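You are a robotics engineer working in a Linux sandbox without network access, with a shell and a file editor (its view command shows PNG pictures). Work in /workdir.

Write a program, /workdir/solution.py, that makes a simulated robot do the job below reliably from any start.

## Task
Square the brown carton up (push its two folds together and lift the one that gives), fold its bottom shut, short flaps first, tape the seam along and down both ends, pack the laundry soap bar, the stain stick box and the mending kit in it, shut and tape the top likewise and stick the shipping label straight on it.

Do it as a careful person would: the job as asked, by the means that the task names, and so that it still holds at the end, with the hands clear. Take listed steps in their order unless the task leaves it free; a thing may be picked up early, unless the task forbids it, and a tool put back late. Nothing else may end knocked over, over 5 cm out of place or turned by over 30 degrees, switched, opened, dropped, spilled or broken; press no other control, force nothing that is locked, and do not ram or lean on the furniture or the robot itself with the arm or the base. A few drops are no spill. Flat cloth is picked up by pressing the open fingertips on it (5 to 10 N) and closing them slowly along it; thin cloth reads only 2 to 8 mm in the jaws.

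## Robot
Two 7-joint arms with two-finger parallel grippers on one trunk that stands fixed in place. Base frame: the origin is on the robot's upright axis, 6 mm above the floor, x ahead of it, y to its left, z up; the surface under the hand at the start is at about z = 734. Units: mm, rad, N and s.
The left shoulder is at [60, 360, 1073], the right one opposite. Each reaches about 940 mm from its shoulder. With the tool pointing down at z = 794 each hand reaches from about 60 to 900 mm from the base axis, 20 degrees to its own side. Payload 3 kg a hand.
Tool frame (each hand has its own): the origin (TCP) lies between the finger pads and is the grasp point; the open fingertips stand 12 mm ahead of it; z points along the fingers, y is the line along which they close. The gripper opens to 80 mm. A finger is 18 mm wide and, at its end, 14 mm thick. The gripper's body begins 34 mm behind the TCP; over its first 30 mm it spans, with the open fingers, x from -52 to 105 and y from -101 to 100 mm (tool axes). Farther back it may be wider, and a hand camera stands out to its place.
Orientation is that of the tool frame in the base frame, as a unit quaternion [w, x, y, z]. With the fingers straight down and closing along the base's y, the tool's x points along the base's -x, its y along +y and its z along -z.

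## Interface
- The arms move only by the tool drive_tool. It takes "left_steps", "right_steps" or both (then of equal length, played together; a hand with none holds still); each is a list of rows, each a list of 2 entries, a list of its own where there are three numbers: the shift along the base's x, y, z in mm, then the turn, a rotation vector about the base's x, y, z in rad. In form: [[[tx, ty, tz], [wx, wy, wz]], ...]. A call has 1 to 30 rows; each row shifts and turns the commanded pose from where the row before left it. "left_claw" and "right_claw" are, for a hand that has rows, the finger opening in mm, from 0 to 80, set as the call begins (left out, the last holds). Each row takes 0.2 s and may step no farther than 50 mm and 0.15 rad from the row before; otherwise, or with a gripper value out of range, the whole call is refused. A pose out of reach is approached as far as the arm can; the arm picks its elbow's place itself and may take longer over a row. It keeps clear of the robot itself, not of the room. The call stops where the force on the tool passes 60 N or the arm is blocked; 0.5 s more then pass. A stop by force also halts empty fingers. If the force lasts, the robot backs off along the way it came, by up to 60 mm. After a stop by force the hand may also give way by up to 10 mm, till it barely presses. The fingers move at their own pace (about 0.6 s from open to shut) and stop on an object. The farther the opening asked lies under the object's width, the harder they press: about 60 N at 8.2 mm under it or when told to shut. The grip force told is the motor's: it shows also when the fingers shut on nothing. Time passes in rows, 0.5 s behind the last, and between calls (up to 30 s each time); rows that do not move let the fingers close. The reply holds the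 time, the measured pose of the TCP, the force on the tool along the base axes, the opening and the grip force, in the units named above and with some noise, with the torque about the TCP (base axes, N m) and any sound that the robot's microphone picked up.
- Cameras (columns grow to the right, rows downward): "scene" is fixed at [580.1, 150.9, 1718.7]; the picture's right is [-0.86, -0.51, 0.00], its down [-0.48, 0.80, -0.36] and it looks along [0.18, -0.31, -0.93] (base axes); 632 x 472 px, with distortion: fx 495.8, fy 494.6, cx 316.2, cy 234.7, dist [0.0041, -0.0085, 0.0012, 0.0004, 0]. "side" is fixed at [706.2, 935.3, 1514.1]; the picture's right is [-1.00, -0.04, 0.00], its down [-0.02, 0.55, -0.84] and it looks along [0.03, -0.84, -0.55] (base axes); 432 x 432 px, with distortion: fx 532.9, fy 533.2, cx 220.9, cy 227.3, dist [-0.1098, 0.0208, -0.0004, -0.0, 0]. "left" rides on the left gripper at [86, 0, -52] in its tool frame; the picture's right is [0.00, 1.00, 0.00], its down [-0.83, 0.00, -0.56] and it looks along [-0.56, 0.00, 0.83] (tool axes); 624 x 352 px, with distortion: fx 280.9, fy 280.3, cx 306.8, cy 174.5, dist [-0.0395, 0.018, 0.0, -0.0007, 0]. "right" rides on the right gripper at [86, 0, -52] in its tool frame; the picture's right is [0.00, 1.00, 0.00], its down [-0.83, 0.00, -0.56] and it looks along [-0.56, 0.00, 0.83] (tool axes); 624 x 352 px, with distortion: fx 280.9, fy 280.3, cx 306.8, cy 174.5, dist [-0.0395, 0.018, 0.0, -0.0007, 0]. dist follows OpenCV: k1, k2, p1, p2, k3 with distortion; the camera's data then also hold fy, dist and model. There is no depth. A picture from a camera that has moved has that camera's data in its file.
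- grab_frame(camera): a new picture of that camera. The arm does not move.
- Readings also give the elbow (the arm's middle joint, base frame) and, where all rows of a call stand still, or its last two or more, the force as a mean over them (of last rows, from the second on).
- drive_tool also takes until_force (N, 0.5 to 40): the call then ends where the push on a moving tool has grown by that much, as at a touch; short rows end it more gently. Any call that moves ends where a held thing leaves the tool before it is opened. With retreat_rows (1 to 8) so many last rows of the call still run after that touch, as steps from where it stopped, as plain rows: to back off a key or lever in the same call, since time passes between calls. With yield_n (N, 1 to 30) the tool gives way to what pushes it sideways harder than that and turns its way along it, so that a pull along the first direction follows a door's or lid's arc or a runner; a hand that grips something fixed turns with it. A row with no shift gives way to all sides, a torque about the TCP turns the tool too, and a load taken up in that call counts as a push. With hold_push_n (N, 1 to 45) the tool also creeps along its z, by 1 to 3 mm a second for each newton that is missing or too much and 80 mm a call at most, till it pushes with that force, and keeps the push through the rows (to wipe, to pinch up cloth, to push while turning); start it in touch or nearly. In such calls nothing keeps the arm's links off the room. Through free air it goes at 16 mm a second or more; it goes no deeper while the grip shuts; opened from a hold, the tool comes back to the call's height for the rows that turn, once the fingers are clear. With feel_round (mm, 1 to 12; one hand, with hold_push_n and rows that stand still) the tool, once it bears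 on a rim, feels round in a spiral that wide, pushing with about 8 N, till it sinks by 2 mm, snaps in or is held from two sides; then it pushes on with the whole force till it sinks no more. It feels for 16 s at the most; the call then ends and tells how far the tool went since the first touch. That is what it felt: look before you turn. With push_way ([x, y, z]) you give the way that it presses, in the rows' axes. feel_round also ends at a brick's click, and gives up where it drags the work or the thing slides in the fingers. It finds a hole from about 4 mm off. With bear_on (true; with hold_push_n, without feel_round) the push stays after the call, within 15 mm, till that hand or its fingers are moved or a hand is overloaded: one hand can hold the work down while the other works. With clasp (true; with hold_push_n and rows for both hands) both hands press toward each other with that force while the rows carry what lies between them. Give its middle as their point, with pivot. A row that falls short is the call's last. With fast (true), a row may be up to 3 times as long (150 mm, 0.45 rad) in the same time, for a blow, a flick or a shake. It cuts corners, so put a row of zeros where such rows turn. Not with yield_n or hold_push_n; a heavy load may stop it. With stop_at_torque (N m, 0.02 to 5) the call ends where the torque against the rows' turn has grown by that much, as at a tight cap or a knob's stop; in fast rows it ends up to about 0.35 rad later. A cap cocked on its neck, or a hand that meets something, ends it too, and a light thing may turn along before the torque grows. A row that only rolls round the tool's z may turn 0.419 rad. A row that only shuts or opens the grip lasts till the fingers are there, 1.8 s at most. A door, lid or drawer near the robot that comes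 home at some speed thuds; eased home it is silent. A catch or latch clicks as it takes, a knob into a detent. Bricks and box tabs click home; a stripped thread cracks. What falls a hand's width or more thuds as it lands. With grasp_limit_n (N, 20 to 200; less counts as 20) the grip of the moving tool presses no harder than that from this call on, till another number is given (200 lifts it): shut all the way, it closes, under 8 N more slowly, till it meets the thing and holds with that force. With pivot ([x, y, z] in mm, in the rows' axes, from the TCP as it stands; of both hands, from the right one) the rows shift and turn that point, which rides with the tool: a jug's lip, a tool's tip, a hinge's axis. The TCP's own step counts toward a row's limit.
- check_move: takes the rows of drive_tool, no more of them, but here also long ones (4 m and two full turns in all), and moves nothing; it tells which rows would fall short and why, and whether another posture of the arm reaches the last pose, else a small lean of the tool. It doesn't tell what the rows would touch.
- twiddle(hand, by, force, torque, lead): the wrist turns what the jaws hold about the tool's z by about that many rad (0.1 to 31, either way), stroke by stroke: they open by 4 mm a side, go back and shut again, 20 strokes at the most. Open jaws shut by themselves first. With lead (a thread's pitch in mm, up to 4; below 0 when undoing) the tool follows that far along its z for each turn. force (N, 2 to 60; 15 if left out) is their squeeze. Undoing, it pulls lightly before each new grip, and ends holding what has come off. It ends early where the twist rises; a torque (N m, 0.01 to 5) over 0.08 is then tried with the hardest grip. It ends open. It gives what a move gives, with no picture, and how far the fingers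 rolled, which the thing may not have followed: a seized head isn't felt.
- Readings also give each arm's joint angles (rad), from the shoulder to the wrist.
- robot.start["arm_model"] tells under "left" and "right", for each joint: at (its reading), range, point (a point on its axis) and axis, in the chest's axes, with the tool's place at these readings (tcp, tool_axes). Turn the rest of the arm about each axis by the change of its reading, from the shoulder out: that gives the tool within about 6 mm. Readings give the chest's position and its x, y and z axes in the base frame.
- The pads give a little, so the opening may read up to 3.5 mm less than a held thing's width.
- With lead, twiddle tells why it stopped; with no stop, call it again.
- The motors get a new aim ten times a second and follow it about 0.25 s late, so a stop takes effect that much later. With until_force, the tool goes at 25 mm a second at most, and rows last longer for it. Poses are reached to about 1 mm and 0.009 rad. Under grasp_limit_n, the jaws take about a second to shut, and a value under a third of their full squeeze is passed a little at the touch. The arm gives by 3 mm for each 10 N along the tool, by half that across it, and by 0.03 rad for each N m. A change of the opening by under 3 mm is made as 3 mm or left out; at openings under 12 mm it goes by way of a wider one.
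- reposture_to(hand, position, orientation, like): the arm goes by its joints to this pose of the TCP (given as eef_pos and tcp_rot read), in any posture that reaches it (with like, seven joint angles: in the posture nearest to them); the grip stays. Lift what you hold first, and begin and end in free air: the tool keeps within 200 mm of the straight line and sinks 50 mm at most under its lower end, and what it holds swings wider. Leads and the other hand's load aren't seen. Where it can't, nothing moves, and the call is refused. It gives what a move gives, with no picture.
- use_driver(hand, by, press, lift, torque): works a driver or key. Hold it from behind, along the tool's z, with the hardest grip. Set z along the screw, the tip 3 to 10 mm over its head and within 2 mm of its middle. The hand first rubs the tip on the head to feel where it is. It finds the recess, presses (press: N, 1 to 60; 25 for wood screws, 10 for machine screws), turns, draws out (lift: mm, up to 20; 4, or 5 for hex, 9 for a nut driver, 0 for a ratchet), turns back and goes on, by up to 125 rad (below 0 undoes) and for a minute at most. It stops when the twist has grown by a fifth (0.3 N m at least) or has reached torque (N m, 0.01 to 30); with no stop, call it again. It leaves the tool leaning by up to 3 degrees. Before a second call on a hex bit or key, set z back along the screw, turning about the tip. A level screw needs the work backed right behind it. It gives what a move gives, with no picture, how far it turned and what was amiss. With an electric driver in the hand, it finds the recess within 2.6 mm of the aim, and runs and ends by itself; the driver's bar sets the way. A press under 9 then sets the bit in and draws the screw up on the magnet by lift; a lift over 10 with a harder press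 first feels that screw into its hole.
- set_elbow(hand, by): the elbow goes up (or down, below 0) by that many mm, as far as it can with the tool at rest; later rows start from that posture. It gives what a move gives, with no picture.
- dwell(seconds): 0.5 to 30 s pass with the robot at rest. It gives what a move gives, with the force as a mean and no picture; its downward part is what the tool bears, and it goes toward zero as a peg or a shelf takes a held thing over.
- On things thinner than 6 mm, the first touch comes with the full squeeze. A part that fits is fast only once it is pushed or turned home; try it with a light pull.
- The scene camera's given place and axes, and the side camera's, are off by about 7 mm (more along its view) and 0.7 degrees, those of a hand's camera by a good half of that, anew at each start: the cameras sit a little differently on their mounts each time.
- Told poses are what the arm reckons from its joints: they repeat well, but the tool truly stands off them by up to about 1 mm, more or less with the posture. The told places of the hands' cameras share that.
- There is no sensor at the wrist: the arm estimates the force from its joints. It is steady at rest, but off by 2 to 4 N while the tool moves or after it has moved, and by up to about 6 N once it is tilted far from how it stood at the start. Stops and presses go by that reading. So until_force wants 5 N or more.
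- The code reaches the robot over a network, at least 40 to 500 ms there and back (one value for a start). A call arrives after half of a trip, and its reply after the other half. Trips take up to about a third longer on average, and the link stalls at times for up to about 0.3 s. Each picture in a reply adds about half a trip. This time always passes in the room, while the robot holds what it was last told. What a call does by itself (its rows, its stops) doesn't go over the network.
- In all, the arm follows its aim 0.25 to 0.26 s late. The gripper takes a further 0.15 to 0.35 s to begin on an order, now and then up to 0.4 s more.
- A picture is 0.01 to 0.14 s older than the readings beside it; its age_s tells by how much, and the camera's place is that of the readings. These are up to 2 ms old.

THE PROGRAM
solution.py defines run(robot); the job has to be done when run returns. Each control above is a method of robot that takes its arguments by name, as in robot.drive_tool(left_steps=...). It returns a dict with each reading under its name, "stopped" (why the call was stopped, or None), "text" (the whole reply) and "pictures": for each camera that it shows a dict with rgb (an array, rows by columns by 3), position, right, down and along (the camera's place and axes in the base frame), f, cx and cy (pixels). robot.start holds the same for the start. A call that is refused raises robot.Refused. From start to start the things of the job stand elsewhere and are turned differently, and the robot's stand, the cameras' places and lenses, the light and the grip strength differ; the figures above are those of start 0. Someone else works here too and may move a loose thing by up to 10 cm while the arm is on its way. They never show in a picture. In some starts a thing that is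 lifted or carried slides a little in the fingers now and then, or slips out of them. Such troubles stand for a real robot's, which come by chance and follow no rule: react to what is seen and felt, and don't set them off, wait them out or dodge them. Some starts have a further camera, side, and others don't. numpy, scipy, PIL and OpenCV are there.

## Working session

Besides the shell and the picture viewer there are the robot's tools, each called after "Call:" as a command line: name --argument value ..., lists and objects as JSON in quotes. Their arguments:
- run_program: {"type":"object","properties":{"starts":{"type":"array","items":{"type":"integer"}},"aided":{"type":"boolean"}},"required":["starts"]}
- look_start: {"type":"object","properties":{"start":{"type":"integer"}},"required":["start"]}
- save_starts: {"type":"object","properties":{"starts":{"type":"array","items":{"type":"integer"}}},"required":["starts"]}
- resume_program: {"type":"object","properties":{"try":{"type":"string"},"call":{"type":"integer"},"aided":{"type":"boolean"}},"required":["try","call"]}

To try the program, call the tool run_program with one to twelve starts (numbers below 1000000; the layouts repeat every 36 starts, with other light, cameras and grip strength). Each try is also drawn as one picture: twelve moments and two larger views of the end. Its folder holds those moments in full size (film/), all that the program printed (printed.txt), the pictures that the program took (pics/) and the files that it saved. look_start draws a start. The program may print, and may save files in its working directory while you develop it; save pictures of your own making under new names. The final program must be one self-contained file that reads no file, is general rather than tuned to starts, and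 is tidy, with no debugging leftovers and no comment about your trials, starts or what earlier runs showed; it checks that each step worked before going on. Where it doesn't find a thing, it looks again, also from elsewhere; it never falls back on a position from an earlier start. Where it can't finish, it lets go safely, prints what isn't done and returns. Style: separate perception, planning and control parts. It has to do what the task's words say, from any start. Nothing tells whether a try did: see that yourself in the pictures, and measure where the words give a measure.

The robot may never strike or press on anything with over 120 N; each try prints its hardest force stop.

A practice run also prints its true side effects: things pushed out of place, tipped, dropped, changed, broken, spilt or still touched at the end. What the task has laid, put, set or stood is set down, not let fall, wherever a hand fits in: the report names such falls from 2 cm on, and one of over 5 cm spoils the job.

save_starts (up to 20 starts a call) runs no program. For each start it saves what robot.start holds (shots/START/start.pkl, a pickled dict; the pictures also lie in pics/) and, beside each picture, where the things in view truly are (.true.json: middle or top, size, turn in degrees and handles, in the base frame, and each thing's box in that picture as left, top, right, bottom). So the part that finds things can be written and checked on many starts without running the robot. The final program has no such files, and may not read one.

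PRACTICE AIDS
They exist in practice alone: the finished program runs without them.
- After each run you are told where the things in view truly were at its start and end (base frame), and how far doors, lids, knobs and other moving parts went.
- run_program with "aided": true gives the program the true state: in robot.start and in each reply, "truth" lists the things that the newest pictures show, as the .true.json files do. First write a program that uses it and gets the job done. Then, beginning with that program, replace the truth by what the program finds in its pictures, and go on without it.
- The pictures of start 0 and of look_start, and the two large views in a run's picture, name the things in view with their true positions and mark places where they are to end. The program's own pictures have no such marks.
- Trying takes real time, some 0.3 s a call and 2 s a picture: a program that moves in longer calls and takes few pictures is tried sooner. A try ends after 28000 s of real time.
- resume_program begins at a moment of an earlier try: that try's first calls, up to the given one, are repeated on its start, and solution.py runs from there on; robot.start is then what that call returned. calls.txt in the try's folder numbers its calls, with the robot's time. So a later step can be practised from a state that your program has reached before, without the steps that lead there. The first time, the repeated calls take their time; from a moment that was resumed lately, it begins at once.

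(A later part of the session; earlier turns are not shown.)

```bash
cd /workdir && wc src/* && cat build && cat dev/hooks.py
```

```text
  117   509  3621 src/00_head.py
  411  2450 20453 src/10_vision.py
  155  1128  7012 src/20_poses.py
  516  3472 29281 src/25_plan.py
  244  1296 12099 src/30_control.py
  372  1639 17391 src/40_job.py
 1815 10494 89857 total
#!/usr/bin/env python3
"""build [final] [last=N] [from=RUNPREFIX:STEP] [extra=file]"""
import sys,glob,pickle
a=dict(x.split('=') if '=' in x else (x,1) for x in sys.argv[1:])
s=''.join(open(f).read() for f in sorted(glob.glob('/workdir/src/*.py')))
if 'final' not in a:
    R=None
    if 'from' in a:
        r,k=a['from'].split(':'); d=glob.glob(f'/workdir/runs/{r}')+glob.glob(f'/workdir/runs/{r}*'); R=pickle.load(open(f'{d[0]}/state{k}.pkl','rb')); print('resume',d[0].split('/')[-1],'call',R['call'])
    s+=f"\n\narray=np.array\nRESUME={R!r}\nLAST={a.get('last',99)}\nWHY=0\nTRACE={open('/workdir/dev/trace.txt').read().split()!r}\n"
    if 'extra' in a: s+=open(a['extra']).read()
    s+=open('/workdir/dev/hooks.py').read()
compile(s,'solution.py','exec'); open('/workdir/solution.py','w').write(s)


# ======== DEV ONLY ========
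import builtins, pickle, sys, time, traceback, base64, zlib
np.set_printoptions(precision=2, suppress=True, linewidth=170)
_L=open('log.txt','w')
def print(*a,**k): builtins.print(*a,file=_L,flush=True)
def fm(v,n=0): return ','.join(f'{x:.{n}f}' for x in v)
def ps(p): return 'None' if p is None else f'{p.p[0]:.1f},{p.p[1]:.1f},{np.degrees(p.yaw):.1f}'
def _where():
    f=sys._getframe(2); names=[]
    while f and f.f_code.co_name!='run':
        if f.f_code.co_name not in ('move','go','shift','<lambda>','<listcomp>','call','wrapped'): names.append(f.f_code.co_name)
        f=f.f_back
    return '<'.join(names[:2])
def _truth(T):
    o=[]; a={}
    for t in T:
        n=t['name']
        if 'now' in t and n.startswith('brown'): a[''.join(w[0] for w in n.split()[2:4])]=t['now']
        elif not n.startswith('brown carton '): o.append(f"{n.split()[1][:5]}:{fm(t['centre'])}/{t['yaw']:.0f}"+(f"/t{t['tilt']:.0f}" if t.get('tilt',0)>2 else ''))
    return ' '.join(o)+' '+' '.join(f'{k}={a[k]:.0f}' for k in sorted(a,key=lambda k:k[1:]+k[0]) if abs(a[k])>1.5)
class Spy:
    def __init__(s,robot,n): s.r=robot; s.n=n; s.start=robot.start; s.Refused=robot.Refused; s.job=None; s.t=0
    def __getattr__(s,name):
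        def call(**k):
            w=_where()
            try: rep=getattr(s.r,name)(**k)
            except s.Refused as e: s.n+=1; print(f'[{s.n}] {w} {name} REFUSED',str(e)[:200]); raise
            s.n+=1
            if name=='grab_frame':
                p=rep['pictures'][k['camera']]; T=rep.get('truth') or []; T=T.get('things',T) if isinstance(T,dict) else T
                cv2.imwrite(f'v{s.n:03d}.png',p['rgb'][:,:,::-1]); h=k['camera']
                pickle.dump(dict({a:b for a,b in p.items() if a!='rgb'},truth=T,hand=h,where=w,gap=s.job.arms.gap(h) if h in HANDS else 0,state=_state(s.job)),open(f'v{s.n:03d}.pkl','wb'))
                print(f'[{s.n}] {w} PIC {h}',_truth(T)); return rep
            hs=[h for h in HANDS if h+'_steps' in k or k.get('hand')==h] or HANDS; s.t=rep['time']
            extra=[l for l in rep['text'].split('\n') if l and not l.startswith(('left_','right_','time','chest','stops so','hardest'))]
            print(f"[{s.n}] {rep['time']:.0f}s {w}",name[:6] if name!='drive_tool' else '',*[f"|{h[0]} {fm(rep[h+'_eef_pos'])} F{fm(rep[h+'_force'])} g{rep[h+'_finger_gap']:.1f}"+(f"/{rep[h+'_grasp_force']:.1f}" if rep[h+'_grasp_force']>.4 else '')+(' q'+fm(rep[h+'_joint angles'],1) if 'travel' in w or extra else '') for h in hs],*[e[:150] for e in extra])
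            return rep
        return call
def _state(job):
    P=lambda p: None if p is None else (p.p.tolist(),p.R.tolist())
    sc=job.scene
    return dict(table=float(sc.table),top=None if sc.top is None else sc.top.tolist(),poses={n:P(p) for n,p in sc.poses.items()},shape=[[list(map(float,v)) for v in b] for b in sc.shapes[CARTON]],
                mounts={h:m.tolist() for h,m in job.eyes.mounts.items()},chroma={h:np.array(m).tolist() for h,m in job.eyes.chroma.items()},aim={h:P(p) for h,p in job.arms.aim.items()},home=P(job.gun_home),packer=job.packer)
def _restore(job,d):
    P=lambda p: None if p is None else Pose(p[0],np.array(p[1]))
    sc=job.scene; sc.table=d['table']; sc.top=np.float32(d['top']); sc.poses={n:P(p) for n,p in d['poses'].items()}; sc.shapes[CARTON]=[tuple(map(np.array,b)) for b in d['shape']]
    for h in HANDS: job.eyes.mounts[h][:]=d['mounts'][h]; job.eyes.chroma[h]=np.array(d['chroma'][h]); job.arms.aim[h]=P(d['aim'][h])
    job.gun_home=P(d['home']); job.packer=d['packer']
def _show(x):
    if isinstance(x,Pose): return ps(x)
    if isinstance(x,Plan): return _show(x.option)
    if isinstance(x,(tuple,list)): return '('+' '.join(map(_show,x[:6]))+')'
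    if isinstance(x,float): return f'{x:.2f}'
    return str(x)
def _trace(owner,name):
    f=owner[name] if isinstance(owner,dict) else getattr(owner,name)
    def wrapped(*a,**k):
        t=time.process_time(); r=f(*a,**k); t=time.process_time()-t
        print('    ',name,*[x for x in a if isinstance(x,str)],'->',_show(r),f'{t:.0f}s' if t>2 else ''); return r
    owner.__setitem__(name,wrapped) if isinstance(owner,dict) else setattr(owner,name,wrapped)
for _n in TRACE:
    if _n in globals(): _trace(globals(),_n)
    else:
        for _c in (Planner,Job,Eyes):
            if hasattr(_c,_n): _trace(_c,_n)
def run(robot):
    spy=Spy(robot,RESUME['call'] if RESUME else 0)
    if RESUME: spy.start=dict(RESUME['start'],**robot.start)
    job=spy.job=Job(spy); steps=job.steps(); first=0; t0=time.time(); msg='ALL DONE'
    if RESUME: _restore(job,RESUME); first=RESUME['step']
    try:
        for k in range(first,min(len(steps),LAST+1)+1):
            pickle.dump(dict(_state(job),call=spy.n,step=k,start={'arm_model':spy.start['arm_model']}),open(f'state{k}.pkl','wb'))
            if k>=len(steps) or k>LAST: break
            print(f'=== STEP {k} {steps[k][0]} call {spy.n} real {time.time()-t0:.0f}s cpu {time.process_time():.0f}s'); steps[k][1]()
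        if LAST>=len(steps)-1: job.withdraw()
    except Exception as e:
        msg=f'FAILED step {k} call {spy.n}: {type(e).__name__} {str(e)[:150]}'; print(msg); print(''.join(traceback.format_exc().splitlines(True)[-12:]))
        print('AIM',{h:(job.arms.aim[h].p,job.arms.joints(h)) for h in HANDS})
    builtins.print(msg,f'sim {spy.t:.0f}s real {time.time()-t0:.0f}s')
```

```bash
cd /workdir && cat src/00_head.py src/20_poses.py
```

```text
"""Erect a flat carton, tape its bottom, pack three goods, tape its top and label it.

Parts: measures, perception (hand cameras), planning (reach and clearance),
control (arm motion) and the job itself. Units are mm, N, s and rad; angles
in tables of poses are degrees.
"""
import itertools
from collections import namedtuple

import cv2
import numpy as np
from scipy.optimize import least_squares
from scipy.spatial.transform import Rotation

X, Y, Z = np.eye(3)
HANDS = ("left", "right")
SIDE = {"left": 1, "right": -1}
rad = np.radians


class Failure(Exception):
    """A step of the job cannot be done."""


def vec(*values):
    return np.array(values, float)


def unit(v):
    return np.asarray(v, float) / np.linalg.norm(v)


def turn(rotvec):
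    return cv2.Rodrigues(np.asarray(rotvec, float))[0]


def rotvec(matrix):
    return Rotation.from_matrix(matrix).as_rotvec()


def wrap(angle, period=2 * np.pi):
    return (angle + period / 2) % period - period / 2


def axes(z, x):
    """The rotation with that z axis whose x axis is nearest to x."""
    z = unit(z)
    x = unit(x - z * np.dot(x, z))
    return np.c_[x, np.cross(z, x), z]


class Pose:
    """A place p and a rotation R; calling it maps local points to its parent's frame."""

    def __init__(self, p, R=np.eye(3)):
        self.p, self.R = np.asarray(p, float), R

    def __call__(self, *point):
        return self.p + np.asarray(point[0] if len(point) == 1 else point, float) @ self.R.T

    def __matmul__(self, other):
        return Pose(self(other.p), self.R @ other.R)

    def __add__(self, shift):
        return Pose(self.p + shift, self.R)

    def local(self, point):
        return (np.asarray(point, float) - self.p) @ self.R

    def inverse(self):
        return Pose(-self.p @ self.R, self.R.T)

    def toward(self, other, part):
        return Pose(self.p + part * (other.p - self.p), turn(part * rotvec(other.R @ self.R.T)) @ self.R)

    @property
    def yaw(self):
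        return np.arctan2(self.R[1, 0], self.R[0, 0])


def flat(x, y, z, yaw):
    return Pose((x, y, z), turn(Z * yaw))


def block(x, y, z):
    """The corners of the box with those three ranges."""
    return np.array(list(itertools.product(x, y, z)), float)


def drum(x, y, radius, heights):
    angles = np.linspace(0, 2 * np.pi, 28, endpoint=False)
    return np.array([(x + radius * np.cos(a), y + radius * np.sin(a), z) for a in angles for z in heights])


# ----------------------------------------------------------------------------
# Measures of the hand and of the things
# ----------------------------------------------------------------------------

DOWN = axes(-Z, -X)
FINGERTIP = 12
CAMERA = Pose((86, 0, -52), np.c_[Y, unit((-.8275, 0, -.5615)), unit((-.5615, 0, .8275))])

CARTON, GUN, LABEL, BOARD = "carton", "tape gun", "shipping label", "instruction board"
SOAP, STICK, KIT = "laundry soap bar", "stain stick box", "mending kit"
GOODS = {SOAP: vec(95, 50, 34), STICK: vec(100, 36, 36), KIT: vec(85, 52, 28)}

# The standing carton's frame lies on the table under its middle, x along the seam.
HALF_LONG, HALF_WIDE, OPEN_HEIGHT, SHUT_HEIGHT, FLAP = 124, 89, 189, 105.5, 85
# The flat carton's frame lies under the middle of its lower long wall, y toward the left fold.
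LEFT_FOLD, RIGHT_FOLD, HALF_TUBE = 120, -290, 136.5

# The gun's frame lies on the table under its middle, x toward its head.
GUN_GRASP, GUN_ROLLER, GUN_HUB = vec(-40, -18, 29), vec(141, -50, 29), vec(39, 9, 54)

# The label's frame lies on the table under its middle, x from its free end to the feeder.
LABEL_LONG, LABEL_WIDE, FEEDER_HEIGHT = 114, 76, 75



# ----------------------------------------------------------------------------
# Planning I: the hands' poses for each step, in the frame of the thing handled
# ----------------------------------------------------------------------------

def sin(degrees):
    return np.sin(rad(degrees))


def cos(degrees):
    return np.cos(rad(degrees))


def tip(point, z, x):
    """The tool's pose with the middle between its fingertips at that point."""
    return Pose(point - FINGERTIP * unit(z), axes(z, x))


def at_left_fold(x, y, z, lean):
    """The edges of both fingertips at a point of the left fold."""
    outward = vec(0, cos(lean), -sin(lean))
    return tip(vec(x, y, z) + 9 * outward, vec(0, -sin(lean), -cos(lean)), outward)


def at_right_fold(x, y, z, lean):
    """The open hand over the carton, the pad edge of its outer finger at a point of the right fold."""
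    return tip(vec(x, y + 40 * cos(lean), z + 40 * sin(lean)), vec(0, sin(lean), -cos(lean)), -X)


def raising(x, angle, slide, off=0.):
    """Both hands on the folds with the end walls at that angle; the carton slides right as it opens."""
    squeeze = np.interp(angle, (2, 15, 30), (10, 6, 2))
    lean = np.clip(angle - 51, 8, 38)
    height = max(1 + 17 * sin(lean), 28 + 104 * sin(lean) - 81 * cos(lean))
    inward, up = squeeze * unit((240 + 170 * cos(angle), 170 * sin(angle)))
    shift = -Y * slide * np.interp(angle, (15, 50), (0, 1))
    left = at_left_fold(x, LEFT_FOLD - squeeze + 3 * sin(angle) ** 4 - max(height - 8, 0) * cos(angle), height, lean)
    right = at_right_fold(x, -120 - 170 * cos(angle) - 4 * sin(angle) + inward,
                          2 + 170 * sin(angle) - .7 * up + 4 * sin(angle) ** 4, 15)
    return {"left": left + shift + off * Y, "right": right + shift + off * -Y}


def racking(angle, off=0., up=0.):
    """The right hand hooked over the tube's upper right corner, its inner finger pressing on top."""
    press = np.interp(angle, (90, 100, 115), (7, 5, 2))
    return at_right_fold(0, -122 - 170 * cos(angle) - off, 8 + 170 * sin(angle) - press + up, 0)


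def clasping(hand, half):
    """Flat fingertips on the face at that distance along y, the camera toward z."""
    return tip(Y * SIDE[hand] * half, -Y * SIDE[hand], Z)


def tumbling(start, goal, size, way, lift):
    """The poses of a box's middle during a quarter turn about its y axis, just above the table."""
    return [start.toward(goal, part) @ Pose(Z * (lift + (size[2] * cos(90 * part) + size[0] * sin(90 * part)) / 2),
                                            turn(Y * way * part * np.pi / 2)) for part in np.linspace(0, 1, 7)]


def on_short_flap(hand, facing, height, angle, radius=42):
    """The open hand beyond the carton's end, its inner finger on the short flap."""
    x = 122 - radius * sin(angle) + 9 * cos(angle) + 47
    z = height - 6 + radius * cos(angle) + 4 * sin(angle)
    return tip(vec(SIDE[hand] * x, -12 * facing, z), vec(0, facing * sin(12), -cos(12)), Y * facing)


def on_long_flap(hand, height, angle, radius=55, lean=25):
    side = SIDE[hand]
    outward, normal = vec(0, side * cos(lean), -sin(lean)), vec(0, side * cos(angle), sin(angle))
    point = vec(0, side * (85 - radius * sin(angle)), height - 3 + radius * cos(angle))
    return tip(point + normal * (4 + 8 * abs(normal @ outward)), vec(0, -side * sin(lean), -cos(lean)), outward)


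def pinching_flap(side, facing, height):
    return tip(vec(0, side * 87, height + 57), -Z, X * facing)


def straddling(z):
    """The open hand with a finger on each long flap, near the seam's near end."""
    return tip(vec(-85, 0, z), -Z, -X)


def steadying(z):
    """The left hand on the left long flap, leaning out of the gun's way."""
    return tip(vec(0, 62, z), vec(0, -sin(35), -cos(35)), Y)


def holding_gun(back, lean):
    return Pose(GUN_GRASP - back * X, axes(vec(sin(lean), 0, -cos(lean)), -X))


def gun_at(x, z, tilt, y=0.):
    """The gun with its roller at that point, its handle tilted from upright toward the near end."""
    rotation = turn(-Y * rad(tilt)) @ np.c_[-Z, X, -Y]
    return Pose(vec(x, y, z) - rotation @ GUN_ROLLER, rotation)


# The roller's way: x, height over the shut top, the gun's tilt and, where it is off the seam, y.
TAPE_APPROACH = [(100, 60, 0, -200), (150, 40, 0, -100), (150, 30, 0), (147, -57, 0)]
TAPE_UP = [(128, -57, 0), (128, 0, 0), (128, 4, 10), (124, 7, 20), (115, 7, 25), (86, 7, 25)]
TAPE_ALONG = [(-20, 7, 40), (-120, 7, 40)]
TAPE_DOWN = [(-127, 7, 40), (-131, 3, 42), (-132, -3, 43), (-132, -19, 48), (-132, -49, 56), (-132, -59, 57)]
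TAPE_CUT = [(-133, -59, 38)]
TAPE_LEAVE = [(-160, -39, 38), (-160, 41, 20), (-160, 50, 20, -200)]


def pinching_label(x, z, slope, swing):
    """The fingers on the faces of the label's sloping end, the hand swung aside in that end's plane."""
    return tip(vec(x, 0, z), vec(cos(slope), 0, -sin(slope)) * cos(swing) + Y * sin(swing), Y)


def peeling(swing):
    way = [(-85, 14), (-37, 8.5), (-37, 18), (-42, 48), (-57, 98)]
    return [pinching_label(x - 6 * abs(sin(swing)), FEEDER_HEIGHT + z, 30, swing) for x, z in way]


def laying(swing):
    """The label's far edge touches down first; the hand then swings about that edge."""
    way = [(48, 35, 25), (48, 35, -3), (35, 40, 0), (25, 47, 0), (15, 55, 0), (7, 60, 0), (1, 62, 0), (-2, 62, 0)]
    return [pinching_label(LABEL_LONG / 2 - 80 * cos(rise) - 17 * cos(slope), 80 * sin(rise) + 17 * sin(slope) + up,
                           slope, swing) for rise, slope, up in way]


def holding_good(name, lean):
    """The hand near one end of a good that reaches out under the camera."""
    length, _, height = GOODS[name]
    return tip(vec(18 - length / 2, 0, height - 19), vec(-sin(lean), 0, -cos(lean)), X)


# Where the fingertips let each good go: x, z and the hand's roll. The kit lies on the other two.
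SLOTS = {SOAP: (25, 38, 17), STICK: (-25, 40, -17), KIT: (0, 62, 0)}


def stowing(name, up=0.):
    """The hand in the open carton, leaning toward its camera so that it fits between the long walls."""
    x, z, roll = SLOTS[name]
    rotation = turn(-Y * rad(roll)) @ axes(vec(0, sin(30), -cos(30)), -Y)
    return tip(vec(x, 63, z + up), rotation[:, 2], rotation[:, 0])


def pressing(point, yaw, slant=0 * X):
    return tip(point, slant - Z, -vec(cos(yaw), sin(yaw), 0))


# Both hands' first looks: x, half the distance between the hands, their turn inward and their tilt.
SURVEY = [(400, 270, 0, 0), (520, 240, 45, 12), (640, 210, 85, 0)]
# Looks for a missing thing: the shift from where it is expected, azimuth, pitch and distance.
SEARCH = [((0, 0), 0, 70, 330), ((0, 0), -50, 60, 380), ((0, 0), 50, 60, 380), ((-150, 0), 0, 85, 420),
          ((0, 200), 0, 70, 420), ((0, -200), 0, 70, 420), ((150, 0), -20, 60, 420)]


def viewing(target, azimuth, pitch, distance):
    along = vec(cos(azimuth) * cos(pitch), sin(azimuth) * cos(pitch), -sin(pitch))
    return Pose(target - distance * along, axes(along, vec(-sin(azimuth), cos(azimuth), 0))) @ CAMERA.inverse()
```

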